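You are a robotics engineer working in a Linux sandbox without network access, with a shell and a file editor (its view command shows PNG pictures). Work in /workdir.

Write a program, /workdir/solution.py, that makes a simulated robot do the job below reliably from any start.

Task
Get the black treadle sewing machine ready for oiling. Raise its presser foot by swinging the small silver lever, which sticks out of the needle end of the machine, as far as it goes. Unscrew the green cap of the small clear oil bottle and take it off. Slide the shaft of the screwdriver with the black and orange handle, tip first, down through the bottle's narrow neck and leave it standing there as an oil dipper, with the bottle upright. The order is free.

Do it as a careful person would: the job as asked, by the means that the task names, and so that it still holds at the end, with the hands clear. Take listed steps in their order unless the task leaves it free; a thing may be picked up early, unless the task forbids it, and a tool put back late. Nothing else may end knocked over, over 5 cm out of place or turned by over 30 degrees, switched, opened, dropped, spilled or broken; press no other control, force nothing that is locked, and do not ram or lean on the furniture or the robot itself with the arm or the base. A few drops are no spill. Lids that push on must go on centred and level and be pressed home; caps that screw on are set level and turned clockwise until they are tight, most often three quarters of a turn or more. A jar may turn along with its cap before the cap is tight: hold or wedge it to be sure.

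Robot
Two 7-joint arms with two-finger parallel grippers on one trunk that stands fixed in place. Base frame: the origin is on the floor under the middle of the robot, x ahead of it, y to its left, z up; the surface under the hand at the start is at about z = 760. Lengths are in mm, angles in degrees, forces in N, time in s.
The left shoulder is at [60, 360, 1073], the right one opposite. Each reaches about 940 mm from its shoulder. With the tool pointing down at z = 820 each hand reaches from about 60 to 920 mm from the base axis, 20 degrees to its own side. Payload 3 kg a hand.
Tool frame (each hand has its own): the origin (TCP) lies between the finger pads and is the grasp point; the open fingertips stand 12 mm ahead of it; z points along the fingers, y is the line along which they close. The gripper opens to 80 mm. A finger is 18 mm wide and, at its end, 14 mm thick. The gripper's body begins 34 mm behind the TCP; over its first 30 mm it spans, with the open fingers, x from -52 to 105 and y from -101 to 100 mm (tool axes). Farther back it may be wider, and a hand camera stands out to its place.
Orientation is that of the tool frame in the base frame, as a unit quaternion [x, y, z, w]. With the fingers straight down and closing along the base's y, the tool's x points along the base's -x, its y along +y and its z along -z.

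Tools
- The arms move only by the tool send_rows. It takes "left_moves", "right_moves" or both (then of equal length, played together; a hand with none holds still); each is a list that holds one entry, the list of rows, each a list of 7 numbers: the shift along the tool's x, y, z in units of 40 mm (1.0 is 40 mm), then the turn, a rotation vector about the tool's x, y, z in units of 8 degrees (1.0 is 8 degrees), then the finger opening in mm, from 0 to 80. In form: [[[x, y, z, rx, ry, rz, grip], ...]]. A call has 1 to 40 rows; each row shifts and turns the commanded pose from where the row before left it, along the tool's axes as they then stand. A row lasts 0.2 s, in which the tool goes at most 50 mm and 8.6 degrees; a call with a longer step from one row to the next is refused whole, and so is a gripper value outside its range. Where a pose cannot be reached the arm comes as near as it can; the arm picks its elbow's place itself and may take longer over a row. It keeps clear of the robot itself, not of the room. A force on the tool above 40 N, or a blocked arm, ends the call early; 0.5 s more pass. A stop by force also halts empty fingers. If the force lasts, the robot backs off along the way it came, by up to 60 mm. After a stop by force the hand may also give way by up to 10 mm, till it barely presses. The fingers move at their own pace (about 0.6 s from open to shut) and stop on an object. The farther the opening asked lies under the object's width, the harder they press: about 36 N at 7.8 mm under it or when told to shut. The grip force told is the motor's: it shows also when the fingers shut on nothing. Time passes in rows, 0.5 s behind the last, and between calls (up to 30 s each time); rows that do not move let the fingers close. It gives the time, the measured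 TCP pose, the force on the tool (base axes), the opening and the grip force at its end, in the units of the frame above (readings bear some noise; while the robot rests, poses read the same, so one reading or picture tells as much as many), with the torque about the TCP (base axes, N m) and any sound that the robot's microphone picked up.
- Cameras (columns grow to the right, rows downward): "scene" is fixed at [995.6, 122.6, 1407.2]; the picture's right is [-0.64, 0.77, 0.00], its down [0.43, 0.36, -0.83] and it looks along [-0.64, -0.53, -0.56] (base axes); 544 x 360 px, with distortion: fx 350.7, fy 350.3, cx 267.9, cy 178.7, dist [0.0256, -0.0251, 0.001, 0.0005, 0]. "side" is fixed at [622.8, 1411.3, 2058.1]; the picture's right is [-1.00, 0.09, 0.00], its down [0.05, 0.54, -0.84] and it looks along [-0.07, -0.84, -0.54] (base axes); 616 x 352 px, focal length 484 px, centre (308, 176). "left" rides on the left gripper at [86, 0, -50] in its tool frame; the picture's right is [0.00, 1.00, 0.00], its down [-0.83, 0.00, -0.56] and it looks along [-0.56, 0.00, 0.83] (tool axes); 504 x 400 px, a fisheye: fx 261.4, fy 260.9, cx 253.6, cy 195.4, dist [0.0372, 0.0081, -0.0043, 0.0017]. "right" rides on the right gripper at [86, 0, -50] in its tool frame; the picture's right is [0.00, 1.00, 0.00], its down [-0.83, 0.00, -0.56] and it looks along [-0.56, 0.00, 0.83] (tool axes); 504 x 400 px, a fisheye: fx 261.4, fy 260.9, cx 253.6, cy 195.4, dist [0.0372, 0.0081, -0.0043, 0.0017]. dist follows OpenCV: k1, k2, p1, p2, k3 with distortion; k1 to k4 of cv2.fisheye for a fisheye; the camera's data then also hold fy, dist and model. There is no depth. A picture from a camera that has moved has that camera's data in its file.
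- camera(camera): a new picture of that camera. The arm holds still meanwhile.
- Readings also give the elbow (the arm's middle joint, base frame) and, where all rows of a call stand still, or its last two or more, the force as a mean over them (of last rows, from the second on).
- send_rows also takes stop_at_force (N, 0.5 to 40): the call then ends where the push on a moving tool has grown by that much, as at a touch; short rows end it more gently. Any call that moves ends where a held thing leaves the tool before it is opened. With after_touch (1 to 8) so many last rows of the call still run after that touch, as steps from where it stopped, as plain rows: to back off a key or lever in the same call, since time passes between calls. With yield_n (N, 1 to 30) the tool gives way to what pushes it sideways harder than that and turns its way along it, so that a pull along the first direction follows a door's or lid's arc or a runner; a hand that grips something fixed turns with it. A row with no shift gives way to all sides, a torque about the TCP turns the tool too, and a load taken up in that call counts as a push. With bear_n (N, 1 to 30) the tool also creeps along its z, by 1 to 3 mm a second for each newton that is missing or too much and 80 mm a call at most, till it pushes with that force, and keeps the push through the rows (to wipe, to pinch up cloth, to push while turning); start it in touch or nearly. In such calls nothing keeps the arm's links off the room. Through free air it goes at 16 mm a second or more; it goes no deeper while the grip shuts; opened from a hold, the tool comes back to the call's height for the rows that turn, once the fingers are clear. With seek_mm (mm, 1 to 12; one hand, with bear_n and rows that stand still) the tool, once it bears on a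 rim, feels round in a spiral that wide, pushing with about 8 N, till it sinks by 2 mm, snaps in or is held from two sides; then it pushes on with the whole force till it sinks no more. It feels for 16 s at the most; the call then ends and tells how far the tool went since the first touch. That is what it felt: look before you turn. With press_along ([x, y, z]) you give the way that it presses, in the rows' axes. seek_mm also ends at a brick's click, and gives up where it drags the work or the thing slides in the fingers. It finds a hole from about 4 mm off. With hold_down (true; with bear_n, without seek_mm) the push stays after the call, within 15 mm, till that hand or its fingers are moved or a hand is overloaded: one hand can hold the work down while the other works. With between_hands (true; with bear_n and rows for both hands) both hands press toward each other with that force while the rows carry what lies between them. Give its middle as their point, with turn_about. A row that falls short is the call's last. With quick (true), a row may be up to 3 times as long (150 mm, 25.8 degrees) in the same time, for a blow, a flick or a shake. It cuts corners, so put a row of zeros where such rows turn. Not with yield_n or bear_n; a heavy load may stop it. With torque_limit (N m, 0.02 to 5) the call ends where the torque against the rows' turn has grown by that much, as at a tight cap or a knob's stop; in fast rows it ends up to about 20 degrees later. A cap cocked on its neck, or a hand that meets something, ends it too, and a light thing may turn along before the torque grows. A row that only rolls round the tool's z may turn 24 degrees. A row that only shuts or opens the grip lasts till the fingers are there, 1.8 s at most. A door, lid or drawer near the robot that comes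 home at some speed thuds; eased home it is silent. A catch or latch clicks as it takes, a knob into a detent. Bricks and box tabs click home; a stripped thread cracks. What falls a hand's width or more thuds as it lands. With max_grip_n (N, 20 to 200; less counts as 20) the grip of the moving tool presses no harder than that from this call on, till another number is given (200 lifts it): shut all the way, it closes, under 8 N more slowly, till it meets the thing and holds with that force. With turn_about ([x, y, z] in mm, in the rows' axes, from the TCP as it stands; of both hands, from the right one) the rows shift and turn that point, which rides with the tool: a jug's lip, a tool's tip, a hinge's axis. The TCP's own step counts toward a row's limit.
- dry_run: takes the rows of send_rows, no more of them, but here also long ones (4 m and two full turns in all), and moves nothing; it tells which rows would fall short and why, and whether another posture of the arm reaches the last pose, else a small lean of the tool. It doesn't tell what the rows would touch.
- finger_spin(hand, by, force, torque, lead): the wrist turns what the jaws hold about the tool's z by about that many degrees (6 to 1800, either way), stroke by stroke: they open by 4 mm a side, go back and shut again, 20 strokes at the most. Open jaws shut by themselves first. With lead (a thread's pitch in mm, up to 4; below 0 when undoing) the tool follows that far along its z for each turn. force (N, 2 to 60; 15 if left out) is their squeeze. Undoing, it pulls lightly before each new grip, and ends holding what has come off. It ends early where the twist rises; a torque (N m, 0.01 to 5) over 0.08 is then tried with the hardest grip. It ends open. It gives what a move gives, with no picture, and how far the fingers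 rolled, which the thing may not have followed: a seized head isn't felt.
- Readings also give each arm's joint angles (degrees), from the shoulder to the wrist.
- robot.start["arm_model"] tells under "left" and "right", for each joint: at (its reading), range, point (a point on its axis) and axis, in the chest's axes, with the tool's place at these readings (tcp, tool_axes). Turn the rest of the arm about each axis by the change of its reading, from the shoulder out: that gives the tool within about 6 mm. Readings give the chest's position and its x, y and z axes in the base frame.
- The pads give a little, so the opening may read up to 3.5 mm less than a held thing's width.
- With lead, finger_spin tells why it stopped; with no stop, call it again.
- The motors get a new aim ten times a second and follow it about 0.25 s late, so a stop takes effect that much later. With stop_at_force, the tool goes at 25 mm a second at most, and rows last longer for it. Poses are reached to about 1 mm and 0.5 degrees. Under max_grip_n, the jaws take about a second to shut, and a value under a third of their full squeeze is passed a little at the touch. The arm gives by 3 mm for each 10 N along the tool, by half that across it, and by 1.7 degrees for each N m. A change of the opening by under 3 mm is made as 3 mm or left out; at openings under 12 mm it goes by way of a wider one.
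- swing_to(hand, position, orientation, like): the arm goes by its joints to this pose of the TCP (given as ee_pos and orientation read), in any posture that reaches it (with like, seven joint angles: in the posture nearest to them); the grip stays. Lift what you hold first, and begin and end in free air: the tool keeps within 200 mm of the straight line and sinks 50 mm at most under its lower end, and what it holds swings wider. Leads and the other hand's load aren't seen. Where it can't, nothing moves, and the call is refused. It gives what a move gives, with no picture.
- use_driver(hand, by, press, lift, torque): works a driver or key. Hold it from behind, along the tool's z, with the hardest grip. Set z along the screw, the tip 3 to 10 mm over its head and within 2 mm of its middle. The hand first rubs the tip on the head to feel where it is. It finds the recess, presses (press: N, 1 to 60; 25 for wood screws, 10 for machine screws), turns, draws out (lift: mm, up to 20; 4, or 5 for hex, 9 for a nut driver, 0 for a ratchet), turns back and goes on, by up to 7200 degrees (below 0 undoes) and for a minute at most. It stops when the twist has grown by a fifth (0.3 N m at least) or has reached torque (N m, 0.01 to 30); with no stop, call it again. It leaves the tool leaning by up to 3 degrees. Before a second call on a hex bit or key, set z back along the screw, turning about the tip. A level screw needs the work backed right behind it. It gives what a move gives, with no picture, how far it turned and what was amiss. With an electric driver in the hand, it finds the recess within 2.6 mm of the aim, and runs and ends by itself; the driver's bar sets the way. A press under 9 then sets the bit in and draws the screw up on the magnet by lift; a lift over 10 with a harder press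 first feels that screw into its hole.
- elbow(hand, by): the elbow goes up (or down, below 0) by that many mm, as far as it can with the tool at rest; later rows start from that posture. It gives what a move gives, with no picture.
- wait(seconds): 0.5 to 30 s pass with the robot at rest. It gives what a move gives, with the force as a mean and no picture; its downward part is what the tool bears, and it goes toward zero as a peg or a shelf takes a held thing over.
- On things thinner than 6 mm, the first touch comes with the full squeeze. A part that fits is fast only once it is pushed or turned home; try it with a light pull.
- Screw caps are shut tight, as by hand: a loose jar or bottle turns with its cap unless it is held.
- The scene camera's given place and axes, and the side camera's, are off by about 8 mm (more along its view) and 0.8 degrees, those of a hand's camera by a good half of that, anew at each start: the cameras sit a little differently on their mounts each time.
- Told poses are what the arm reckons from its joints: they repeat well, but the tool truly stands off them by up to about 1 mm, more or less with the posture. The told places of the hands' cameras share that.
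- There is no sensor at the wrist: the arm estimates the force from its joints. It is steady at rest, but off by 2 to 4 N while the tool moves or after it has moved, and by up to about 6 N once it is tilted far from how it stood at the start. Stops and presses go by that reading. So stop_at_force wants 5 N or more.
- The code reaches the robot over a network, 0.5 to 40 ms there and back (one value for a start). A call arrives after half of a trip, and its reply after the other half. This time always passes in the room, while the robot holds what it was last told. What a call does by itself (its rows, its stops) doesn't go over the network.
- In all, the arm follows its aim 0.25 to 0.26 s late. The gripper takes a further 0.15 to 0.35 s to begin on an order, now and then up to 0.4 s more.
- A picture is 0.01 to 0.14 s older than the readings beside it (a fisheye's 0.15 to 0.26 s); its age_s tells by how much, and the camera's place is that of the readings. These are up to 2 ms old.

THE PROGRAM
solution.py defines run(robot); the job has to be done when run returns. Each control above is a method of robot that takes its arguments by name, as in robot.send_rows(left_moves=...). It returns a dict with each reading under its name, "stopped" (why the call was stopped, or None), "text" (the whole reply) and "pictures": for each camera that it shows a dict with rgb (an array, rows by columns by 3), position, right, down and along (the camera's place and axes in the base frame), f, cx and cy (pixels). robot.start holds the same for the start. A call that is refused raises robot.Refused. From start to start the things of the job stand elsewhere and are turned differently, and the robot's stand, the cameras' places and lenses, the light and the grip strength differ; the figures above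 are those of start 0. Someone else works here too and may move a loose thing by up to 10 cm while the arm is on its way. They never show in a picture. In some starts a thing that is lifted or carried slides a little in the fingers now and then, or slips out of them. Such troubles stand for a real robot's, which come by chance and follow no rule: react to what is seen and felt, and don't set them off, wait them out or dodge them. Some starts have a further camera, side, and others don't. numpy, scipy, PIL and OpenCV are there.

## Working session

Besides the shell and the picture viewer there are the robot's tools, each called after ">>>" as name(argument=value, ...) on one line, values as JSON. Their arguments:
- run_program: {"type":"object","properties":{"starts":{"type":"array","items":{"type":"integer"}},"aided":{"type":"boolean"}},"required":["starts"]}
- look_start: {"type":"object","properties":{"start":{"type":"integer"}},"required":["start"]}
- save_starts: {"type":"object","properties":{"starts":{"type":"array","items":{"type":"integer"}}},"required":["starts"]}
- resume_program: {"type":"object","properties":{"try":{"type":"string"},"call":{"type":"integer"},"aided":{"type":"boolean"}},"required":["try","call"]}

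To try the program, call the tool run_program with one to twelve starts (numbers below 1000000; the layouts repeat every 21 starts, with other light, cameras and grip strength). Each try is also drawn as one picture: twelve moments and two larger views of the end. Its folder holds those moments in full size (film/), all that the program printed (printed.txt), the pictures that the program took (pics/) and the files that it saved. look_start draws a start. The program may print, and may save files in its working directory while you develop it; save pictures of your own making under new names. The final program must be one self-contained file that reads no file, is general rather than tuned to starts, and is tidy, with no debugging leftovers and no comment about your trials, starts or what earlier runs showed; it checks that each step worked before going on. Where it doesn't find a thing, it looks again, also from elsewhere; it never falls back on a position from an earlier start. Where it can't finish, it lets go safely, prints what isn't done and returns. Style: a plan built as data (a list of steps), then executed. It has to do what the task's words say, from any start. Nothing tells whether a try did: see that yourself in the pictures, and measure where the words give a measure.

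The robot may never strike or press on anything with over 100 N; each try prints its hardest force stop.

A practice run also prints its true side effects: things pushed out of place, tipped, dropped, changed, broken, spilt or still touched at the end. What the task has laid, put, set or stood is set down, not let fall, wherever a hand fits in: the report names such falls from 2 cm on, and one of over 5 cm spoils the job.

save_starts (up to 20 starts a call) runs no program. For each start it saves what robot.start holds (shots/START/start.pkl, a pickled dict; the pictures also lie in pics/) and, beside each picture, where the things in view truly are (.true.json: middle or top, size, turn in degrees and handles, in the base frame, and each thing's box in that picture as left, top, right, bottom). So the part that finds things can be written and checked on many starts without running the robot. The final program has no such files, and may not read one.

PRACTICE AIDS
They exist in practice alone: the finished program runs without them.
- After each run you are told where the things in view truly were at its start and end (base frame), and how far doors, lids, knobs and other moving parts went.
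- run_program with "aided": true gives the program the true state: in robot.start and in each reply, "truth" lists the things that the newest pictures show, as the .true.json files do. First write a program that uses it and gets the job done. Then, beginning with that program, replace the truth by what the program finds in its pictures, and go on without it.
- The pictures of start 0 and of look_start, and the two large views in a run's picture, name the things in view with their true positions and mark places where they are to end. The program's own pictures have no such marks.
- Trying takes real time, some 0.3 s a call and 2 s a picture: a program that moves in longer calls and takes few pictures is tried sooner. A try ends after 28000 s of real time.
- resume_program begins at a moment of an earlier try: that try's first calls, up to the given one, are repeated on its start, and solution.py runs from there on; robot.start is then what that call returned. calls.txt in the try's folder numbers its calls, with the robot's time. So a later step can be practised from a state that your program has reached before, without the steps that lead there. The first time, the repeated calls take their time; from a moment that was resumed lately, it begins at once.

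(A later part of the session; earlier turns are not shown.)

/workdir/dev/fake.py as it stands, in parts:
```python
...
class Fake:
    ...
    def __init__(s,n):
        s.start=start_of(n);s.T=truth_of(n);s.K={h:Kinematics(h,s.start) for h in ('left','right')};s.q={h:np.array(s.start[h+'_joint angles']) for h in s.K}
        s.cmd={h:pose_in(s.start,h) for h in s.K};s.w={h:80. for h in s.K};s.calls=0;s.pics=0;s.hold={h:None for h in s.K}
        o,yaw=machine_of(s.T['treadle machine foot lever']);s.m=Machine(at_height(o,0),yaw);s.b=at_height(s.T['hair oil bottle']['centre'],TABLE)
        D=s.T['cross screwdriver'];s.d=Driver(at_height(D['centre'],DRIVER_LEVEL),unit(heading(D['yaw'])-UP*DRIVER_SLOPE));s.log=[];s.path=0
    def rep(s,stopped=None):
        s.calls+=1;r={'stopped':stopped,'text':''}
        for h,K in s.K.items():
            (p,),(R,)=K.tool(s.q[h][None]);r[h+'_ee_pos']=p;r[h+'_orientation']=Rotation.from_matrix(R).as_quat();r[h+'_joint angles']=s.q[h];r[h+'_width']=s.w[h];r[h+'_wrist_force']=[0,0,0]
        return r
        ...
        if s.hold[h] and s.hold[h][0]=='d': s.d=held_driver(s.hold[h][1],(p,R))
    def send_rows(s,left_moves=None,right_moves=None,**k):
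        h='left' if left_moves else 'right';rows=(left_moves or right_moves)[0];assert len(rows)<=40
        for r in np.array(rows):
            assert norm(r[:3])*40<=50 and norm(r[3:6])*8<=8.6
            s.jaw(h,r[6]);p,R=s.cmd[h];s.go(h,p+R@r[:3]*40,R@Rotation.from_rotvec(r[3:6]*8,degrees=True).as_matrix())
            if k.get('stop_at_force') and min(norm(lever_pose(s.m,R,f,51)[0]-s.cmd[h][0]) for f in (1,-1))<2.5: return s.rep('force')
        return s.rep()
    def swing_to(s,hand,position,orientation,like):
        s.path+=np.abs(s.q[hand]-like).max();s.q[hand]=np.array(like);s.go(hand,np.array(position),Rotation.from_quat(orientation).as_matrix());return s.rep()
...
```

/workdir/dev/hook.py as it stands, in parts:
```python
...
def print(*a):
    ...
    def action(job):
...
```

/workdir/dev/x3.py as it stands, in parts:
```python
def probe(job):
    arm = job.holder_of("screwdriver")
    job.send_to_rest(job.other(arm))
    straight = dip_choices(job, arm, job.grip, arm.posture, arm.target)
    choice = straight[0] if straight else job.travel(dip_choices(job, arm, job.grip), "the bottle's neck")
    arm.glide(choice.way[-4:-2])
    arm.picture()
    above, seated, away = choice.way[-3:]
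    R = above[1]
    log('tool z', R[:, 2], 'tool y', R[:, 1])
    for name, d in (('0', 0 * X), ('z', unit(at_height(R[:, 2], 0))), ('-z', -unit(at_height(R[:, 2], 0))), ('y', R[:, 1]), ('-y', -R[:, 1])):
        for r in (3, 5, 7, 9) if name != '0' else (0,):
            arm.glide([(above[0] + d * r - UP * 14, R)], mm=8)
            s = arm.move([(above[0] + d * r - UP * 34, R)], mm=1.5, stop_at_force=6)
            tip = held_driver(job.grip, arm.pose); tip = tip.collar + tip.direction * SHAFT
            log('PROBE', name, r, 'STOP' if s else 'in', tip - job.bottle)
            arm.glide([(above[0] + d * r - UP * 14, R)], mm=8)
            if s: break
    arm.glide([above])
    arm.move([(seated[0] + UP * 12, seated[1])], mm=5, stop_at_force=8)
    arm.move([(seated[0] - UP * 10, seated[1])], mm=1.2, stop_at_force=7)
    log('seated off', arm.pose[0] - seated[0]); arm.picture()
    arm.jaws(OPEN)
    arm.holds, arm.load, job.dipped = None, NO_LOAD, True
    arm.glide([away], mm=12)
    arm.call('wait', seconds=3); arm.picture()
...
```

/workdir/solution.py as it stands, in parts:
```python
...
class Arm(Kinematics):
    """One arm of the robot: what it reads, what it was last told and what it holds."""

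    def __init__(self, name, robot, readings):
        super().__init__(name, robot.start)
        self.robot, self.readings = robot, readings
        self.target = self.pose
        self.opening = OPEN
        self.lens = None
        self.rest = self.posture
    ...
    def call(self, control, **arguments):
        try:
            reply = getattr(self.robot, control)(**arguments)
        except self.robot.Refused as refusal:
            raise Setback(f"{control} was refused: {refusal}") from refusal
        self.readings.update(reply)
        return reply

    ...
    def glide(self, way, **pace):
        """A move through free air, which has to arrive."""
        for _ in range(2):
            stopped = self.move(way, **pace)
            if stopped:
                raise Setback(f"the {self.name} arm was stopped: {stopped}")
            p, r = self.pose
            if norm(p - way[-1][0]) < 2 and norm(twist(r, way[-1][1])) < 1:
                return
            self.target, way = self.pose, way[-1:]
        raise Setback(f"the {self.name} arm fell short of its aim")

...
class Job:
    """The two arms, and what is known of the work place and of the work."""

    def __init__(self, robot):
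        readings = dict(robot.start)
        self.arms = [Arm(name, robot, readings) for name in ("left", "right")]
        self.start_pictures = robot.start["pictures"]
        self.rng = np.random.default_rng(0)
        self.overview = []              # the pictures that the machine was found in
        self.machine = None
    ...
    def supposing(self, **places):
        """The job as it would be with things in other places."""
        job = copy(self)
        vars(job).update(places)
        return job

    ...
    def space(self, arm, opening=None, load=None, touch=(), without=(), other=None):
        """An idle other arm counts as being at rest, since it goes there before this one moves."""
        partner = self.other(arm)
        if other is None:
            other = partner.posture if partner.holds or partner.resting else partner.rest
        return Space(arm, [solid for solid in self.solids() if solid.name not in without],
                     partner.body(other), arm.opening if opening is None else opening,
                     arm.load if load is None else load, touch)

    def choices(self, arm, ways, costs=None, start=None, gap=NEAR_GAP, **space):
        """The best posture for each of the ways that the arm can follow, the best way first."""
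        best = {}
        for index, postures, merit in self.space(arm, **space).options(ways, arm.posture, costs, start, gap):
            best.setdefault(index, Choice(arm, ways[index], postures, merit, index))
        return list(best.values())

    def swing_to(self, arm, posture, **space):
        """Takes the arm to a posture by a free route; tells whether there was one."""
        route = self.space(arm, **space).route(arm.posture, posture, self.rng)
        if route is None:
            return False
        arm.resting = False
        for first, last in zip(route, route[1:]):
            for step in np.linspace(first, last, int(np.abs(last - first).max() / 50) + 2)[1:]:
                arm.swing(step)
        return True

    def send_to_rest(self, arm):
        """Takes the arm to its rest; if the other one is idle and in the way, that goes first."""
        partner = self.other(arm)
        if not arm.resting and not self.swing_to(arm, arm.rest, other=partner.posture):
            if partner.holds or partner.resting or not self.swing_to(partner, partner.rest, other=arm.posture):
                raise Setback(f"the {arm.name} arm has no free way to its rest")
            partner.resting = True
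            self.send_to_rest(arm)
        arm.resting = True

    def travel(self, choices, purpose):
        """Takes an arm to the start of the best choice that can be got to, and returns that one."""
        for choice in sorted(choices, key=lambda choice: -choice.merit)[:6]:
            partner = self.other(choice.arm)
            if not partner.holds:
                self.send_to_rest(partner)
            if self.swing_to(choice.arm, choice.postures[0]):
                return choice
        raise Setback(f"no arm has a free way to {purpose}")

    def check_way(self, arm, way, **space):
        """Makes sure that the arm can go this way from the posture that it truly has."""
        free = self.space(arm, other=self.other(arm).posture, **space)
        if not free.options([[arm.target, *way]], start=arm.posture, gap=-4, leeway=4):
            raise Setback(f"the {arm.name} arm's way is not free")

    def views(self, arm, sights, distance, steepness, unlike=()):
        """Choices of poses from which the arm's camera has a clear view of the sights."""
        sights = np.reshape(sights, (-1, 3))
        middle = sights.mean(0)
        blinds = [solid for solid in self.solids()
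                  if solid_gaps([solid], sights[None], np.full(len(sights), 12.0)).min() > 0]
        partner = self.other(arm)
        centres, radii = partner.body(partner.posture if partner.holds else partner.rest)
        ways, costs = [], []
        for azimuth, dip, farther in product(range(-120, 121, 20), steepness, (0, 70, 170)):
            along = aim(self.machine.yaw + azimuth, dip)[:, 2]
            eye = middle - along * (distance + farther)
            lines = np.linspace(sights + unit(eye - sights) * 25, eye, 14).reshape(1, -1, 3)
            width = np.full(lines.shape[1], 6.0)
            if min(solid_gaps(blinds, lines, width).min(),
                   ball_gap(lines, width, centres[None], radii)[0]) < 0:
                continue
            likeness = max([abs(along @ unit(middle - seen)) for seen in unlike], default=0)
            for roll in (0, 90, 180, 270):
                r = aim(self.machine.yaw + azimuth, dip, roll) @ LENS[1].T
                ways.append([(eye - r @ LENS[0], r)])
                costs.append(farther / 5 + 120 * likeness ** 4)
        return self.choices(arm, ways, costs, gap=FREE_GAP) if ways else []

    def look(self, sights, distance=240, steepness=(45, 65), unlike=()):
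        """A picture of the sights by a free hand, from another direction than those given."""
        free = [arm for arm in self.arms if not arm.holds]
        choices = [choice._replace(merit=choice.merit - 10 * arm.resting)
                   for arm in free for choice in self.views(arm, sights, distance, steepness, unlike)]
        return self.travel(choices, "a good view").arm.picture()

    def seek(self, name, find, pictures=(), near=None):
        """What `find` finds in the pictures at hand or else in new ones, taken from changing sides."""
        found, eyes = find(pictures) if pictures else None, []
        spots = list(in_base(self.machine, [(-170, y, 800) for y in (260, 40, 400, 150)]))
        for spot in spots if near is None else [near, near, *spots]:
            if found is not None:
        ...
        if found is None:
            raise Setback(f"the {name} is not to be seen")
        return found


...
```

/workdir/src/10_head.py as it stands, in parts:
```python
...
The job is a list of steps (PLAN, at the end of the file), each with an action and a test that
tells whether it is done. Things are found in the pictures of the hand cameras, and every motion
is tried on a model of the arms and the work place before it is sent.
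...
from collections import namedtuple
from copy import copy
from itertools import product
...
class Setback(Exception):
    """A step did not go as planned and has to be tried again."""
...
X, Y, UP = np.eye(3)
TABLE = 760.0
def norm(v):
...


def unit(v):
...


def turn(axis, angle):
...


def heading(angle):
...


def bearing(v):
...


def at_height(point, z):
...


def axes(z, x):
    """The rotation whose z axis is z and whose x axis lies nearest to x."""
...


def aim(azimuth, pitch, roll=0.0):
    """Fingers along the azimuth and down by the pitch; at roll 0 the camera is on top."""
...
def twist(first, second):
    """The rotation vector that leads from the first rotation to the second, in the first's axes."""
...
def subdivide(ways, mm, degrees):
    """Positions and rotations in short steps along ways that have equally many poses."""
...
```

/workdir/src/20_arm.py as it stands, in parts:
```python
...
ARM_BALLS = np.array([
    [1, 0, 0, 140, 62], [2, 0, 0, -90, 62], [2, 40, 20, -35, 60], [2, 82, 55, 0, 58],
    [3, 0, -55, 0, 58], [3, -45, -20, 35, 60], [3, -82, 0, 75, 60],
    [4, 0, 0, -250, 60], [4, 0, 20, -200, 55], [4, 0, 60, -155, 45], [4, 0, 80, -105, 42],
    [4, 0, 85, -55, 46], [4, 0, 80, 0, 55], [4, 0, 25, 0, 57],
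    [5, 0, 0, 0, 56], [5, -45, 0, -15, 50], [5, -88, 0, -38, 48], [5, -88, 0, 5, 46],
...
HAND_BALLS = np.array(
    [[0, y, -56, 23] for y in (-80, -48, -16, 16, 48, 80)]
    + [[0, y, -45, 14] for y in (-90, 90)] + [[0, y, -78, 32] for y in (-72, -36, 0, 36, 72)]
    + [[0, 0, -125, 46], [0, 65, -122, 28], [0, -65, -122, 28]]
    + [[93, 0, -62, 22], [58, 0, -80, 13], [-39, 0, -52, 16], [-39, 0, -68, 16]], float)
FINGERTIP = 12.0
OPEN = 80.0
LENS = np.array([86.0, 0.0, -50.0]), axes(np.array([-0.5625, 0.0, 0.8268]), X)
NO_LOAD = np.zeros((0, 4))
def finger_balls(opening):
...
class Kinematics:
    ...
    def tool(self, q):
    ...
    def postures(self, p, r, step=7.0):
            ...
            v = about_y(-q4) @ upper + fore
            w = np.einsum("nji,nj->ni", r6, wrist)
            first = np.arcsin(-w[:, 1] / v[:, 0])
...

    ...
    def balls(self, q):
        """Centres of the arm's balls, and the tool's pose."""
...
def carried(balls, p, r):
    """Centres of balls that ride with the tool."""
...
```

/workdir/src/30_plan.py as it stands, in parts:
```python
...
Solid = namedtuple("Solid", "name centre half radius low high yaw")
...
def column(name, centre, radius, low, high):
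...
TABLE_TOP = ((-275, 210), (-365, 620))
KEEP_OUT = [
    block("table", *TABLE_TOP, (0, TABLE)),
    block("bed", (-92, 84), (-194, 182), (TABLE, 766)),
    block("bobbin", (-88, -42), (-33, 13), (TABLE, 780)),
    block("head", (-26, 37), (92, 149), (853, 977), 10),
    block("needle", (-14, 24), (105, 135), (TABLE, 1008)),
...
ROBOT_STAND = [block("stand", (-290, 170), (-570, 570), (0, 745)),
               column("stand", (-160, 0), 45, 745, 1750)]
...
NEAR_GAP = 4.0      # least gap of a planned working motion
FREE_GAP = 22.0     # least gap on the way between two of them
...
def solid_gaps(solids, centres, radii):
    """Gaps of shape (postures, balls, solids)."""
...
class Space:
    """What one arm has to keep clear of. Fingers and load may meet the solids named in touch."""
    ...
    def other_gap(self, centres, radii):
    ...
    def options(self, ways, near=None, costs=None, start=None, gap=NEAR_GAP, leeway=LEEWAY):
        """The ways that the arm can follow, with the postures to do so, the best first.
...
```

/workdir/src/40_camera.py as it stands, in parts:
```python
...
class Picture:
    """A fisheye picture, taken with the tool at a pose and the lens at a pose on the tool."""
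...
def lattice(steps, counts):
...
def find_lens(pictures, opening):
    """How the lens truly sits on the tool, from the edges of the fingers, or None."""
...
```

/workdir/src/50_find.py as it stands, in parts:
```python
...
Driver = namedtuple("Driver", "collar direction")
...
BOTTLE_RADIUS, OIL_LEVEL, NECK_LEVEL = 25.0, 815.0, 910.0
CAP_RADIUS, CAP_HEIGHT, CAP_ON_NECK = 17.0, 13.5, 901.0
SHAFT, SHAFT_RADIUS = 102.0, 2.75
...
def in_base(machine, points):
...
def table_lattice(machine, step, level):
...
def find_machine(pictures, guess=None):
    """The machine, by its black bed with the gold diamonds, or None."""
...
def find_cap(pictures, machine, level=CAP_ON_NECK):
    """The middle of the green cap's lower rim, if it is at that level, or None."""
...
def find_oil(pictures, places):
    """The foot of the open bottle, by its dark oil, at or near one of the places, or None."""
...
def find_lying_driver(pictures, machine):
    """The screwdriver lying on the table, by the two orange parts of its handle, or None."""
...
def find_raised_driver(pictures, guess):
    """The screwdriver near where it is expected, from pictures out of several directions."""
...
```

```bash
cd /workdir && cp -r src /tmp/src_v1 && cat > src/60_robot.py <<'E'
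# ---------------------------------------------------------------------------------------------
# Driving the robot
# ---------------------------------------------------------------------------------------------

EMPTY_WIDTH = 15.0      # everything that the hands take is wider than this
FULL_GRIP = 200


class Arm(Kinematics):
    """One arm of the robot: what it reads, what it was last told and what it holds."""

    def __init__(self, name, robot, readings):
        super().__init__(name, robot.start)
        self.robot, self.readings = robot, readings
        self.partner = None
        self.lens = None
        self.target, self.opening = self.pose, OPEN
        self.rest, self.resting = self.posture, True
        self.holds, self.load = None, NO_LOAD
        self.way_in = None              # opening and poses by which it went in between things

    @property
    def pose(self):
        return (np.array(self.readings[self.name + "_ee_pos"], float),
                Rotation.from_quat(self.readings[self.name + "_orientation"]).as_matrix())

    @property
    def posture(self):
        return np.array(self.readings[self.name + "_joint angles"], float)

    @property
    def width(self):
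        return self.readings[self.name + "_width"]

    def body(self, postures):
        """Centres and radii of the balls of the arm, its hand and its load, in some postures."""
        centres, p, r = self.balls(np.atleast_2d(postures))
        hand = np.vstack([HAND_BALLS, finger_balls(self.width), self.load])
        return (np.concatenate([centres, carried(hand, p, r)], 1).reshape(-1, 3),
                np.tile(np.concatenate([ARM_BALLS[:, 4], hand[:, 3]]), len(p)))

    def call(self, control, **arguments):
        """Uses a control and tells what stopped it, if anything did."""
        try:
            reply = getattr(self.robot, control)(**arguments)
        except self.robot.Refused as refusal:
            raise Setback(f"{control} was refused: {refusal}") from refusal
        self.readings.update(reply)
        stopped = reply.get("stopped")
        if stopped:
            self.target = self.pose
        self.check_load(stopped and "left the tool" in stopped)
        self.partner.check_load()
        return stopped

    def check_load(self, gone=False):
        if self.holds and (gone or self.width < EMPTY_WIDTH):
            thing, self.holds, self.load = self.holds, None, NO_LOAD
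            if self.way_in is None and self.target[0][2] < TABLE + 100:
                self.way_in = self.opening, [self.shifted(UP * 50), self.target]
            raise Setback(f"the {thing} slipped out of the {self.name} hand")

    def send(self, rows, end, **guards):
        """Sends rows that lead to the pose `end`."""
        self.target = end
        return self.call("send_rows", **{self.name + "_moves": [rows]}, **guards)

    def move(self, way, mm=25.0, degrees=7.0, **guards):
        """Goes straight from pose to pose in rows this long; tells what stopped it, if anything."""
        p, r = (part[0] for part in subdivide([[self.target, *way]], mm, degrees))
        rows = np.column_stack([np.einsum("nji,nj->ni", r[:-1], np.diff(p, axis=0)) / 40,
                                twist(r[:-1], r[1:]) / 8, np.full(len(p) - 1, self.opening)])
        for first in range(0, len(rows), 40):
            last = min(first + 40, len(rows))
            stopped = self.send(rows[first:last].tolist(), (p[last], r[last]), **guards)
            if stopped:
                return stopped
        return None

    def glide(self, way, **pace):
        """A move through free air, which has to arrive."""
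        for _ in range(2):
            stopped = self.move(way, **pace)
            if stopped:
                raise Setback(f"the {self.name} arm was stopped: {stopped}")
            p, r = self.pose
            if norm(p - way[-1][0]) < 3 and norm(twist(r, way[-1][1])) < 1.5:
                return
            way = way[-1:]
        raise Setback(f"the {self.name} arm fell short of its aim")

    def shifted(self, shift):
        return self.target[0] + shift, self.target[1]

    def jaws(self, opening, force=FULL_GRIP):
        """Sets the opening; whatever was held is let go."""
        self.holds, self.load = None, NO_LOAD
        if opening != self.opening:
            self.opening = opening
            rows = [[0.0] * 6 + [float(opening)]] * (1 if opening else 3)
            self.send(rows, self.target, max_grip_n=force)

    def roll(self, angle, opening, force):
        """Sets the opening and then turns about the tool's z."""
        self.opening, count = opening, int(np.ceil(abs(angle) / 20))
        steps = [0.0] + [angle / count / 8] * count
        return self.send([[0.0] * 5 + [step, float(opening)] for step in steps],
                         (self.target[0], self.target[1] @ turn(UP, angle)), max_grip_n=force)

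    def back_out(self):
        """Opens the fingers and takes the hand back along the way by which it went in."""
        if self.way_in is not None:
            opening, poses = self.way_in
            self.jaws(opening)
            self.way_in = None
            nearest = np.argmin([norm(pose[0] - self.pose[0]) for pose in poses])
            self.move(poses[:max(nearest, 1)][::-1], mm=14)

    def swing(self, posture):
        (p,), (r,) = self.tool(posture[None])
        stopped = self.call("swing_to", hand=self.name, position=p.tolist(), like=posture.tolist(),
                            orientation=Rotation.from_matrix(r).as_quat().tolist())
        if stopped:
            raise Setback(f"the {self.name} arm was stopped: {stopped}")
        self.target = p, r

    def shot(self):
        """The data of a new picture, once the arm has stood for longer than a picture's age."""
        self.call("wait", seconds=0.5)
        self.call("camera", camera=self.name)
        return self.readings["pictures"][self.name], self.pose

    def picture(self):
        return Picture(*self.shot(), self.lens)


# A way that an arm can go: its poses, the postures along it, its merit, which of the offered ways
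# it is, and the poses that lead straight to its start (if none, the arm swings there).
Choice = namedtuple("Choice", "arm way postures merit index lead", defaults=[None])


class Job:
    """The two arms, and what is known of the work place and of the work."""

    def __init__(self, robot):
        readings = dict(robot.start)
        self.arms = left, right = [Arm(name, robot, readings) for name in ("left", "right")]
        left.partner, right.partner = right, left
        self.rng = np.random.default_rng(0)
        self.machine = None
        self.bottle = None              # the middle of its foot
        self.bottle_home = None         # where it belongs, while it stands elsewhere
        self.neck_looks = 0             # how often the open neck was seen at that place
        self.neck_doubted = False       # whether the bottle may have been moved since then
        self.cap = None                 # where it lies on the table
        self.driver = None              # where it lies on the table
        self.driver_home = None         # where it lay last
        self.grip = None                # the screwdriver in the frame of the tool that holds it
        self.lever_down = self.uncapped = self.dipped = False

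    def holder_of(self, thing):
        return next((arm for arm in self.arms if arm.holds == thing), None)

    def supposing(self, **places):
        """The job as it would be with things in other places."""
        job = copy(self)
        vars(job).update(places)
        return job

    def solids(self):
        solids = [solid._replace(centre=in_base(self.machine, solid.centre), yaw=self.machine.yaw)
                  for solid in KEEP_OUT] + ROBOT_STAND
        if self.bottle is not None:
            solids += [column("bottle", self.bottle, BOTTLE_RADIUS + 1, TABLE, 870),
                       column("neck", self.bottle, CAP_RADIUS + 1, 870, 916)]
        if self.cap is not None:
            solids.append(column("cap", self.cap, CAP_RADIUS + 3, TABLE, TABLE + 15))
        if self.driver is not None:
            collar, direction = self.driver
            solids += [Solid("driver", collar + direction * along, np.array([half, 0]), radius,
                             TABLE, high, bearing(direction))
                       for along, half, radius, high in ((-51, 35, 18, 793), (51, 51, 4, 778))]
        elif self.uncapped and not self.holder_of("screwdriver"):
            solids.append(column("dipper", self.bottle, 28, NECK_LEVEL, NECK_LEVEL + 110))
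        return solids

    def space(self, arm, opening=None, load=None, touch=(), without=(), other=None):
        """An idle other arm counts as being at rest, since it goes there before this one moves."""
        partner = arm.partner
        if other is None:
            other = partner.posture if partner.holds or partner.resting else partner.rest
        return Space(arm, [solid for solid in self.solids() if solid.name not in without],
                     partner.body(other), arm.width if opening is None else opening,
                     arm.load if load is None else load, touch)

    def choices(self, arm, ways, costs=None, start=None, gap=NEAR_GAP, **space):
        """The best posture for each of the ways that the arm can follow, the best way first."""
        best = {}
        for index, postures, merit in self.space(arm, **space).options(
                ways, arm.posture, costs, start, gap):
            best.setdefault(index, Choice(arm, ways[index], postures, merit, index))
        return list(best.values())

    def onward(self, arm, start, ways, costs=None, **space):
        """Choices that the tool can get to from a posture in straight lines: up, over and down."""
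        (p,), (r,) = arm.tool(start[None])
        leads = [[(at_height(p, first[2]) if first[2] > p[2] else at_height(first, p[2]), rotation),
                  (first, rotation)] for (first, rotation), *_ in ways]
        joined = [[(p, r), *lead, *way[1:]] for lead, way in zip(leads, ways)]
        return [choice._replace(way=ways[choice.index], lead=leads[choice.index], postures=(
            choice.postures[nearest_posture(choice, ways[choice.index][0]):]))
            for choice in self.choices(arm, joined, costs, start, **space)]

    def swing_to(self, arm, posture, **space):
        """Takes the arm to a posture by a free route; tells whether there was one."""
        arm.back_out()
        route = self.space(arm, **space).route(arm.posture, posture, self.rng)
        if route is None:
            return False
        arm.resting = False
        for first, last in zip(route, route[1:]):
            for step in np.linspace(first, last, int(np.abs(last - first).max() / 50) + 2)[1:]:
                arm.swing(step)
        return True

    def send_to_rest(self, arm):
        """Takes the arm to its rest; if the other one is idle and in the way, that goes first."""
        partner = arm.partner
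        if not arm.resting and not self.swing_to(arm, arm.rest, other=partner.posture):
            if (partner.holds or partner.resting
                    or not self.swing_to(partner, partner.rest, other=arm.posture)):
                raise Setback(f"the {arm.name} arm has no free way to its rest")
            partner.resting = True
            self.send_to_rest(arm)
        arm.resting = True

    def travel(self, choices, purpose):
        """Takes an arm to the start of the best choice that can be got to, and returns that one."""
        for choice in sorted(choices, key=lambda choice: -choice.merit)[:6]:
            if not choice.arm.partner.holds:
                self.send_to_rest(choice.arm.partner)
            if choice.lead:
                choice.arm.glide(choice.lead)
            if choice.lead or self.swing_to(choice.arm, choice.postures[0]):
                return choice
        raise Setback(f"no arm has a free way to {purpose}")

    def check_way(self, arm, way, **space):
        """Makes sure that the arm can go this way from the posture that it truly has."""
        free = self.space(arm, other=arm.partner.posture, **space)
        if not free.options([[arm.target, *way]], start=arm.posture, gap=-4, leeway=4):
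            raise Setback(f"the {arm.name} arm's way is not free")

    def views(self, arm, sights, distances, dips, unlike=(), other=None):
        """Choices of poses from which the arm's camera has a clear view of the sights.

        The nearer ones are better, and those that look along none of the directions `unlike`.
        """
        sights = np.reshape(sights, (-1, 3))
        middle = sights.mean(0)
        blinds = [solid for solid in self.solids()
                  if solid_gaps([solid], sights[None], np.full(len(sights), 12.0)).min() > 0]
        space = self.space(arm, other=other)
        ways, costs = [], []
        for azimuth, dip, distance in product(range(-140, 141, 20), dips, distances):
            along = aim(self.machine.yaw + azimuth, dip)[:, 2]
            eye = middle - along * distance
            lines = np.linspace(sights + unit(eye - sights) * 30, eye, 14).reshape(1, -1, 3)
            width = np.full(lines.shape[1], 3.0)
            if min(solid_gaps(blinds, lines, width).min(), space.other_gap(lines, width)[0]) < 0:
                continue
            likeness = max([abs(along @ direction) for direction in unlike], default=0)
            for roll in range(0, 360, 60):
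                r = aim(self.machine.yaw + azimuth, dip, roll) @ LENS[1].T
                ways.append([(eye - r @ LENS[0], r)])
                costs.append(50 * (distance / distances[0] - 1) + 90 * likeness ** 4)
        return self.choices(arm, ways, costs, gap=FREE_GAP, other=other) if ways else []

    def look(self, sights, distances=(280, 350, 450), dips=(45, 65), unlike=()):
        """A picture of the sights by a free hand."""
        choices = [choice._replace(merit=choice.merit - 10 * arm.resting)
                   for arm in self.arms if not arm.holds
                   for choice in self.views(arm, sights, distances, dips, unlike)]
        return self.travel(choices, "a good view").arm.picture()

    def seek(self, name, find, pictures=(), near=None):
        """What `find` finds in the pictures at hand, or else in new ones from changing sides."""
        found, directions = find(pictures) if pictures else None, []
        spots = list(in_base(self.machine, [(-170, y, 800) for y in (260, 40, 400, 150)]))
        for spot in spots if near is None else [near, near, *spots]:
            if found is not None:
                break
            with suppress(Setback):
                picture = self.look(spot, unlike=directions[-2:])
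                found = find([picture])
                directions.append(picture.axes[:, 2])
        if found is None:
            raise Setback(f"the {name} is not to be seen")
        return found


def nearest_posture(choice, pose):
    """Which of the postures along a choice is the one at this pose."""
    p, r = choice.arm.tool(choice.postures)
    return int(np.argmin(norm(p - pose[0]) + norm(twist(r, pose[1]))))


E
sed -i 's/^from copy import copy/from contextlib import suppress\nfrom copy import copy/' src/10_head.py
cat > src/70_steps.py <<'E'
# ---------------------------------------------------------------------------------------------
# The steps: the machine
# ---------------------------------------------------------------------------------------------

LEVER_PIVOT = np.array([25.0, 160.0, 874.0])    # in the machine's frame, level with the push
LEVER_PADDLE = np.array([-63.0, 0.0, 19.0])     # from there to the top of the paddle, when it is up
LEVER_SWING = 50.0
FINGER_END = np.array([9.0, 7.0])               # half the sides of a fingertip


def rest_posture(job, arm):
    """A posture at the arm's own side, well away from the work."""
    work = in_base(job.machine, (-150, 150, 900))
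    ways = [[(np.array([x, y * np.sign(arm.shoulder[1]), z]), aim(azimuth, 90))] for x, y, z, azimuth
            in product((100, 220, 340), (380, 520, 660), (1120, 1220), (135, 180, 225))]
    costs = [-min(norm(way[0][0] - work), 560) / 4 for way in ways]
    choices = job.choices(arm, ways, costs, gap=40)
    return choices[0].postures[0] if choices else arm.posture


def survey(job):
    """Calibrates the hand cameras and finds the machine; the hands turn to look again."""
    shots = {arm: [] for arm in job.arms}
    for angle in (0, 35, -70, 35):
        for arm in job.arms:
            if angle:
                arm.glide([(arm.target[0], arm.target[1] @ turn(UP, angle))])
            shots[arm].append(arm.shot())
            arm.lens = find_lens([Picture(*shot, LENS) for shot in shots[arm]], arm.width)
        if any(arm.lens is None for arm in job.arms):
            continue
        pictures = [Picture(*shot, arm.lens) for arm in job.arms for shot in shots[arm]]
        job.machine = find_machine(pictures)
        if job.machine is not None:
            for arm in job.arms:
                arm.rest, arm.resting = rest_posture(job, arm), False
            job.bottle = locate_bottle(job, pictures)
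            job.driver = find_lying_driver(pictures, job.machine)
            return
    raise Setback("the sewing machine is not to be seen")


def lever_pose(machine, rotation, finger, angle):
    """The pose at which the leading corner of an open finger touches the paddle at this angle."""
    swing = turn(UP, machine.yaw) @ turn(-Y, angle)
    corner = np.append(FINGER_END * np.tanh(-5 * swing[:, 2] @ rotation[:, :2]), FINGERTIP)
    corner[1] += finger * (OPEN / 2 + FINGER_END[1])
    return in_base(machine, LEVER_PIVOT) + swing @ LEVER_PADDLE - rotation @ corner, rotation


def lever_way(machine, rotation, finger):
    push = [lever_pose(machine, rotation, finger, angle)
            for angle in (-12, 5, 24, 42, LEVER_SWING, LEVER_SWING + 7)]
    return [(push[0][0] - rotation[:, 2] * 35, rotation), *push]


def lever_choices(job):
    ways = [lever_way(job.machine, aim(job.machine.yaw + azimuth, pitch, roll), finger)
            for azimuth, pitch, roll, finger
            in product(range(-90, 11, 10), range(10, 51, 10), range(0, 360, 15), (1, -1))]
    return [choice for arm in job.arms
            for choice in job.choices(arm, ways, gap=2, opening=OPEN, touch=["lever"])]


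def swing_lever(job):
    """Pushes the lever down along its arc until its stop is felt."""
    bed_end = in_base(job.machine, [(-80, 165, 770), (-80, 60, 770), (20, 175, 770)])
    picture = job.look(bed_end, (250, 320, 420), (40, 55))
    job.machine = find_machine([picture], job.machine) or job.machine
    choices = lever_choices(job)
    if not choices:
        make_room(job, lever_choices)
    choice = job.travel(choices or lever_choices(job), "the lever")
    arm, (above, *push) = choice.arm, choice.way[1:]
    arm.jaws(OPEN)
    job.check_way(arm, [above, *push], touch=["lever"])
    arm.way_in = OPEN, choice.way
    arm.glide([above], mm=12)
    stopped = arm.move(push[:3], mm=5) or arm.move(push[3:], mm=1.5, stop_at_force=12)
    job.lever_down = bool(stopped) and norm(arm.pose[0] - push[3][0]) < 7
    arm.back_out()
    if not job.lever_down:
        raise Setback("the lever's stop was not felt where it should be")


# ---------------------------------------------------------------------------------------------
# The steps: the bottle and its cap
# ---------------------------------------------------------------------------------------------

HOLD_LEVEL, CAP_GRIP_LEVEL = 820.0, 911.0
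GENTLE_GRIP = 30
THREAD_TURN, STROKES = 360.0, (120.0, 90.0, 60.0)
CAP_OPENING = 50.0
CAP_BALLS = np.array([[0, 0, 3, 18.0]])
BOTTLE = ["bottle", "neck"]
IN_PLACE = 35.0         # how far from its place the bottle may be left


def on_free_table(job, places, radius, without=()):
    """Which of the places on the table have this much room around them."""
    solids = [solid._replace(low=TABLE) for solid in job.solids()
              if solid.name not in ["table", "wall", "laundry", "dipper", *without]]
    room = solid_gaps(solids, places[None] + UP * 3, np.full(len(places), radius))[0].min(1)
    local = ((places - job.machine.origin) @ turn(UP, job.machine.yaw))[:, :2]
    low, high = np.transpose(TABLE_TOP)
    return (room > 0) & (local > low + radius).all(1) & (local < high - radius).all(1)


def locate_bottle(job, pictures):
    """The foot of the bottle: by the cap while that is on, else by the oil; or None."""
    if not job.uncapped:
        cap = find_cap(pictures, job.machine)
        return None if cap is None else at_height(cap, TABLE)
    places = table_lattice(job.machine, 6, TABLE)
    places = places[norm(places - job.bottle) < 130]
    return find_oil(pictures, places[on_free_table(job, places, 15, BOTTLE)])


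def find_bottle(job, pictures=()):
    near = None if job.bottle is None else job.bottle + UP * 90
    job.bottle = job.seek("bottle", lambda pictures: locate_bottle(job, pictures), pictures, near)


def hold_way(foot, rotation):
    grip = at_height(foot, HOLD_LEVEL + 25 * rotation[2, 2] + 2)
    back = -unit(at_height(rotation[:, 2], 0))
    return [(grip + back * away + UP * up, rotation) for away, up in ((105, 60), (62, 10), (0, 0))]


def hold_choices(job):
    ways = [hold_way(job.bottle, aim(job.machine.yaw + azimuth, pitch))
            for azimuth, pitch in product(range(-110, 111, 10), (3, 8))]
    return [choice for arm in job.arms
            for choice in job.choices(arm, ways, opening=OPEN, without=BOTTLE)]


def spin_way(foot, azimuth, stroke):
    """Down to the cap, round by a stroke, and up."""
    grip, first, last = at_height(foot, CAP_GRIP_LEVEL), aim(azimuth, 90), aim(azimuth + stroke, 90)
    return [(grip + UP * 80, first), (grip, first), (grip, last), (grip + UP * 40, last)]


def spin_choices(job, arm, holder_posture):
    spins = list(product(range(0, 360, 15), STROKES))
    ways = [spin_way(job.bottle, job.machine.yaw + azimuth, stroke) for azimuth, stroke in spins]
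    costs = [(STROKES[0] - stroke) / 10 for _, stroke in spins]
    return job.choices(arm, ways, costs, opening=CAP_OPENING, without=BOTTLE, other=holder_posture)


def partnered_holds(job):
    """The ways to hold the bottle that leave the other hand a way to turn the cap."""
    holds = []
    for hold in hold_choices(job):
        for spin in spin_choices(job, hold.arm.partner, hold.postures[-1])[:1]:
            merits = hold.merit, spin.merit
            holds.append(hold._replace(merit=min(merits) + sum(merits) / 4))
    return holds


def grasp_bottle(job, choices):
    """Takes the bottle by its body, after a last look at it; returns the arm."""
    choice = job.travel(choices, "the bottle")
    arm, (standoff, rotation), expected = choice.arm, choice.way[0], job.bottle
    arm.jaws(OPEN)
    find_bottle(job, [arm.picture()])
    if norm(job.bottle - expected) > 15 or norm(arm.pose[0] - standoff) > 5:
        raise Setback("the bottle is not where it was")
    way = hold_way(job.bottle, rotation)
    job.check_way(arm, way, without=BOTTLE)
    arm.way_in = OPEN, way
    arm.glide(way[:2])
    if not arm.move(way[2:], mm=5, stop_at_force=9):
        arm.jaws(0, GENTLE_GRIP)
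        if abs(arm.width - 2 * BOTTLE_RADIUS) < 5:
            arm.holds = "bottle"
            return arm
    raise Setback("the bottle did not come between the fingers")


def carry_way(foot, goal, rotation):
    """From the grip on the bottle just above the table to the goal, and away from there."""
    start, end = hold_way(foot, rotation), hold_way(goal, rotation)
    return [start[2], (start[2][0] + UP * 12, rotation), (end[2][0] + UP * 12, rotation), *end[::-1]]


def carrying_holds(job, holds, goal):
    """Those ways to hold the bottle from which it can be carried to the goal."""
    kept = []
    for hold in holds:
        p, r = hold.way[-1]
        load = np.array([[*(at_height(job.bottle, z) - p) @ r, 27] for z in (790, 830, 885)])
        carries = job.choices(hold.arm, [carry_way(job.bottle, goal, r)], start=hold.postures[-1],
                              opening=OPEN, load=load, without=BOTTLE, touch=["table"])
        kept += [hold._replace(merit=min(hold.merit, carry.merit)) for carry in carries]
    return kept


def carry_bottle(job, holds, goal):
    """Sets the bottle down at the goal, or as far on the way there as the hand gets with it."""
    arm = grasp_bottle(job, holds)
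    rotation = arm.target[1]
    _, *over, down = carry_way(job.bottle, goal, rotation)[:4]
    if job.bottle_home is None:
        job.bottle_home = job.bottle
    try:
        arm.move(over, mm=10)
        arm.move([(at_height(arm.target[0], down[0][2]), rotation)], mm=3)
    finally:
        job.bottle = at_height(arm.pose[0], TABLE)
        arm.way_in = OPEN, hold_way(job.bottle, rotation)
        arm.back_out()
        if norm(job.bottle - job.bottle_home) < IN_PLACE:
            job.bottle_home = None
    if norm(job.bottle - goal) > 10:
        raise Setback("the bottle did not get to its goal")


def make_room(job, choices_of):
    """Stands the bottle at the nearest place where there are good choices for the work at hand."""
    places = table_lattice(job.machine, 35, TABLE)
    places = places[on_free_table(job, places, 40, BOTTLE) & (norm(places - job.bottle) > 25)]
    holds = hold_choices(job)
    for place in places[np.argsort(norm(places - job.bottle))][:40]:
        carrying = carrying_holds(job, holds, place)
        if carrying and any(c.merit > 40 for c in choices_of(job.supposing(bottle=place))):
            return carry_bottle(job, carrying, place)
    raise Setback("there is no better place for the bottle")


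def hold_bottle(job):
    """Holds the bottle so that the other hand can get at the cap."""
    holds = partnered_holds(job)
    if not holds:
        make_room(job, partnered_holds)
    grasp_bottle(job, holds or partnered_holds(job))


def unscrew_cap(job):
    """Turns the cap stroke by stroke, and lifts it once it has come off its thread."""
    holder = job.holder_of("bottle")
    choice = job.travel(spin_choices(job, holder.partner, holder.posture), "the cap")
    arm, stroke = choice.arm, norm(twist(choice.way[1][1], choice.way[2][1]))
    arm.jaws(CAP_OPENING)
    foot = locate_bottle(job, [arm.picture()])
    if foot is not None and norm(foot - job.bottle) < 12:
        job.bottle = foot
    above, grip, *_ = way = [(at_height(job.bottle, p[2]), r) for p, r in choice.way]
    job.check_way(arm, way, without=BOTTLE)
    arm.way_in = CAP_OPENING, [above, grip]
    arm.glide([above, (grip[0] + UP * 22, grip[1])])
    if arm.move([grip], mm=4, stop_at_force=9):
        raise Setback("the fingers met something beside the cap")
    for turned in np.arange(stroke, 3 * THREAD_TURN, stroke):
        if arm.roll(-stroke, 0, GENTLE_GRIP) or abs(arm.width - 2 * CAP_RADIUS) > 6:
            raise Setback("the cap is not between the fingers")
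        if turned > THREAD_TURN - 1 and lift_cap(arm):
            job.uncapped, arm.holds, arm.load, arm.way_in = True, "cap", CAP_BALLS, None
            arm.glide(way[3:])
            return
        arm.roll(stroke, CAP_OPENING, GENTLE_GRIP)
    raise Setback("the cap did not come off")


def lift_cap(arm):
    """Pulls lightly; a cap that does not come along is let go again."""
    seat = arm.target
    if not arm.move([arm.shifted(UP * 14)], mm=2, stop_at_force=9) and arm.width > EMPTY_WIDTH:
        return True
    arm.jaws(CAP_OPENING)
    arm.glide([seat])
    return False


def lay_cap_down(job):
    """Lays the cap on the table, away from the bottle, its place and the screwdriver."""
    arm = job.holder_of("cap")
    home = job.bottle if job.bottle_home is None else job.bottle_home
    needed = [Solid("", (home + job.bottle) / 2, np.array([norm(home - job.bottle) / 2, 0]),
                    BOTTLE_RADIUS, TABLE, 800, bearing(home - job.bottle))]
    needed += [solid for solid in job.solids() if solid.name == "driver"]
    places = table_lattice(job.machine, 30, TABLE)
    places = places[on_free_table(job, places, 45)]
    room = solid_gaps(needed, places[None] + UP * 3, np.zeros(len(places)))[0].min(1)
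    ways, costs = [], []
    for k, angle in product(np.flatnonzero(room > 45), range(-150, 181, 30)):
        ways.append([(places[k] + UP * up, turn(UP, angle) @ arm.target[1]) for up in (90, 22, 12)])
        costs.append(norm(places[k] - job.bottle) / 12 + abs(angle) / 12 - min(room[k], 110) / 3)
    space = dict(opening=CAP_OPENING, touch=["table"])
    way = job.travel(job.onward(arm, arm.posture, ways, costs, **space)
                     or job.choices(arm, ways, costs, **space), "a place for the cap").way
    arm.glide(way[1:2])
    arm.move([arm.shifted(-UP * 14)], mm=1.5, stop_at_force=7)
    job.cap, arm.way_in = at_height(way[2][0], TABLE), (CAP_OPENING, way[::2])
    arm.back_out()


def find_fallen_cap(job):
    """Finds a cap that has slipped out of the hand: back on the neck, or on the table."""
    picture = job.look(job.bottle + UP * 90)
    cap = find_cap([picture], job.machine)
    if cap is not None and norm(at_height(cap, TABLE) - job.bottle) < 10:
        job.uncapped = False
    else:
        job.cap = job.seek("cap", lambda seen: find_cap(seen, job.machine, TABLE), [picture])


def release_bottle(job):
    arm = job.holder_of("bottle")
    if not arm.partner.holds:
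        with suppress(Setback):
            job.send_to_rest(arm.partner)
    arm.back_out()


def return_bottle(job):
    places = job.bottle_home + lattice((12, 12, 0), (2, 2, 0))
    holds = hold_choices(job)
    for place in places[np.argsort(norm(places - job.bottle_home))][:21]:
        carrying = carrying_holds(job, holds, place)
        if carrying:
            return carry_bottle(job, carrying, place)
    raise Setback("the bottle cannot be carried back")


def look_into_neck(job):
    """Sees from above that the neck is open, and just where it is."""
    for _ in range(3):
        picture = job.look(at_height(job.bottle, NECK_LEVEL), (140, 180, 240), (89, 84))
        neck = find_neck(picture, job.bottle)
        if neck is not None:
            foot = at_height(neck, TABLE)
            job.neck_looks = 1 + job.neck_looks * (norm(foot - job.bottle) < 3)
            job.bottle, job.neck_doubted = foot, False
            return
        find_bottle(job, [picture])
    raise Setback("the open neck is not to be seen")


# ---------------------------------------------------------------------------------------------
# The steps: the screwdriver
# ---------------------------------------------------------------------------------------------

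DRIVER_OPENING = 56.0
TIP_CLEARANCE = 20.0            # of the tip over the neck, while it is lined up
# Grips: where along the screwdriver, the fingers' lean toward the tip, the camera's side.
HANDLE_GRIPS = list(product((-62, -50, -38), range(-30, 31, 10), (1, -1)))
COLLAR_GRIPS = list(product((-14,), range(-40, 31, 10), (1, -1)))
AT_DRIVER = dict(opening=DRIVER_OPENING, touch=["table", "bed"], without=["driver", "dipper"])


def find_driver(job, pictures=()):
    """Finds the screwdriver: standing in the open bottle, or lying on the table."""
    def find(pictures):
        standing = job.uncapped and job.driver is None and find_dipper(pictures, job.bottle)
        return standing or find_lying_driver(pictures, job.machine)

    last = job.driver or job.driver_home
    near = None if last is None else last.collar
    if job.uncapped and job.driver is None:
        near = at_height(job.bottle, NECK_LEVEL)
        job.neck_doubted = True
    found = job.seek("screwdriver", find, pictures, near)
    job.dipped = found.collar[2] > TABLE + 100
    job.driver = None if job.dipped else found


def driver_balls(grip):
    return np.array([[*grip.collar + grip.direction * along, radius] for along, radius in
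                     ((-86, 17), (-60, 17), (-35, 16), (-12, 15), (15, 7), (35, 8), (55, 9),
                      (75, 10), (95, 11))])


def grip_of(driver, pose):
    return Driver((driver.collar - pose[0]) @ pose[1], driver.direction @ pose[1])


def held_driver(grip, pose):
    return Driver(pose[0] + pose[1] @ grip.collar, pose[1] @ grip.direction)


def tip_of(driver):
    return driver.collar + driver.direction * SHAFT


def pick_way(driver, along, lean, side):
    """From above onto the handle, and up again."""
    flat = unit(at_height(driver.direction, 0))
    r = axes(flat * np.sin(np.radians(lean)) - UP * np.cos(np.radians(lean)), flat * side)
    grip = driver.collar + driver.direction * along + UP * 2
    return [(grip - r[:, 2] * back + UP * up, r) for back, up in ((110, 0), (35, 0), (0, 0), (25, 25))]


def pick_choices(job, grips):
    ways = [pick_way(job.driver, *grip) for grip in grips]
    costs = [abs(along + 56) / 3 + abs(lean - 5) / 3 for along, lean, _ in grips]
    return [pick for arm in job.arms for pick in job.choices(arm, ways, costs, **AT_DRIVER)[:10]]


def dip_way(foot, grip, azimuth):
    """Tip over the neck, collar on the neck, and away from the handle."""
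    r = axes(-UP, heading(azimuth)) @ axes(grip.direction, UP).T
    seated = at_height(foot, NECK_LEVEL) - r @ grip.collar
    return [(seated + shift, r) for shift in (UP * (SHAFT + TIP_CLEARANCE), 0, -heading(azimuth) * 70)]


def dip_choices(job, arm, grip, start):
    """Ways into the bottle; if there are any, those that lead straight on from a posture."""
    space = dict(opening=OPEN, load=driver_balls(grip), touch=BOTTLE, without=["driver", "dipper"])
    ways = [dip_way(job.bottle, grip, job.machine.yaw + azimuth) for azimuth in range(-135, 136, 15)]
    return job.onward(arm, start, ways, **space) or job.choices(arm, ways, **space)


def dipping_picks(job):
    """The ways to take the screwdriver with which it can be brought into the bottle."""
    picks = []
    for pick in pick_choices(job, HANDLE_GRIPS):
        for dip in dip_choices(job, pick.arm, grip_of(job.driver, pick.way[2]), pick.postures[-1])[:1]:
            picks.append(pick._replace(merit=min(pick.merit, dip.merit) + 20 * bool(dip.lead)))
    return picks


def take_driver(job, choices, grips):
    """Lifts the screwdriver off the table, after a last look at it; returns the arm."""
    choice = job.travel(choices, "the screwdriver")
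    arm, expected = choice.arm, job.driver
    arm.jaws(OPEN)
    find_driver(job, [arm.picture()])
    if (norm(job.driver.collar - expected.collar) > 20 or norm(arm.pose[0] - choice.way[0][0]) > 5
            or job.driver.direction @ expected.direction < 0.98):
        raise Setback("the screwdriver is not where it was")
    way = pick_way(job.driver, *grips[choice.index])
    job.check_way(arm, way, **AT_DRIVER)
    arm.opening, arm.way_in = DRIVER_OPENING, (DRIVER_OPENING, way[:3])
    arm.glide(way[:2])
    arm.move(way[2:3], mm=5, stop_at_force=9)
    arm.jaws(0)
    if abs(arm.width - 29) > 7 or norm(arm.pose[0] - way[2][0]) > 8:
        raise Setback("the screwdriver did not come between the fingers")
    collar, direction = grip_of(job.driver, arm.pose)
    job.grip = Driver(collar * [1, 0, 1], unit(direction * [1, 0, 1]))     # the fingers centre it
    job.driver_home, job.driver = job.driver, None
    arm.holds, arm.load, arm.way_in = "screwdriver", driver_balls(job.grip), None
    arm.glide(way[3:], mm=10)
    return arm


def lay_way(grip, place):
    """The way that lays a held screwdriver at a place, and leaves it."""
    r = axes(place.direction, -UP) @ axes(grip.direction, UP).T
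    down = place.collar - r @ grip.collar
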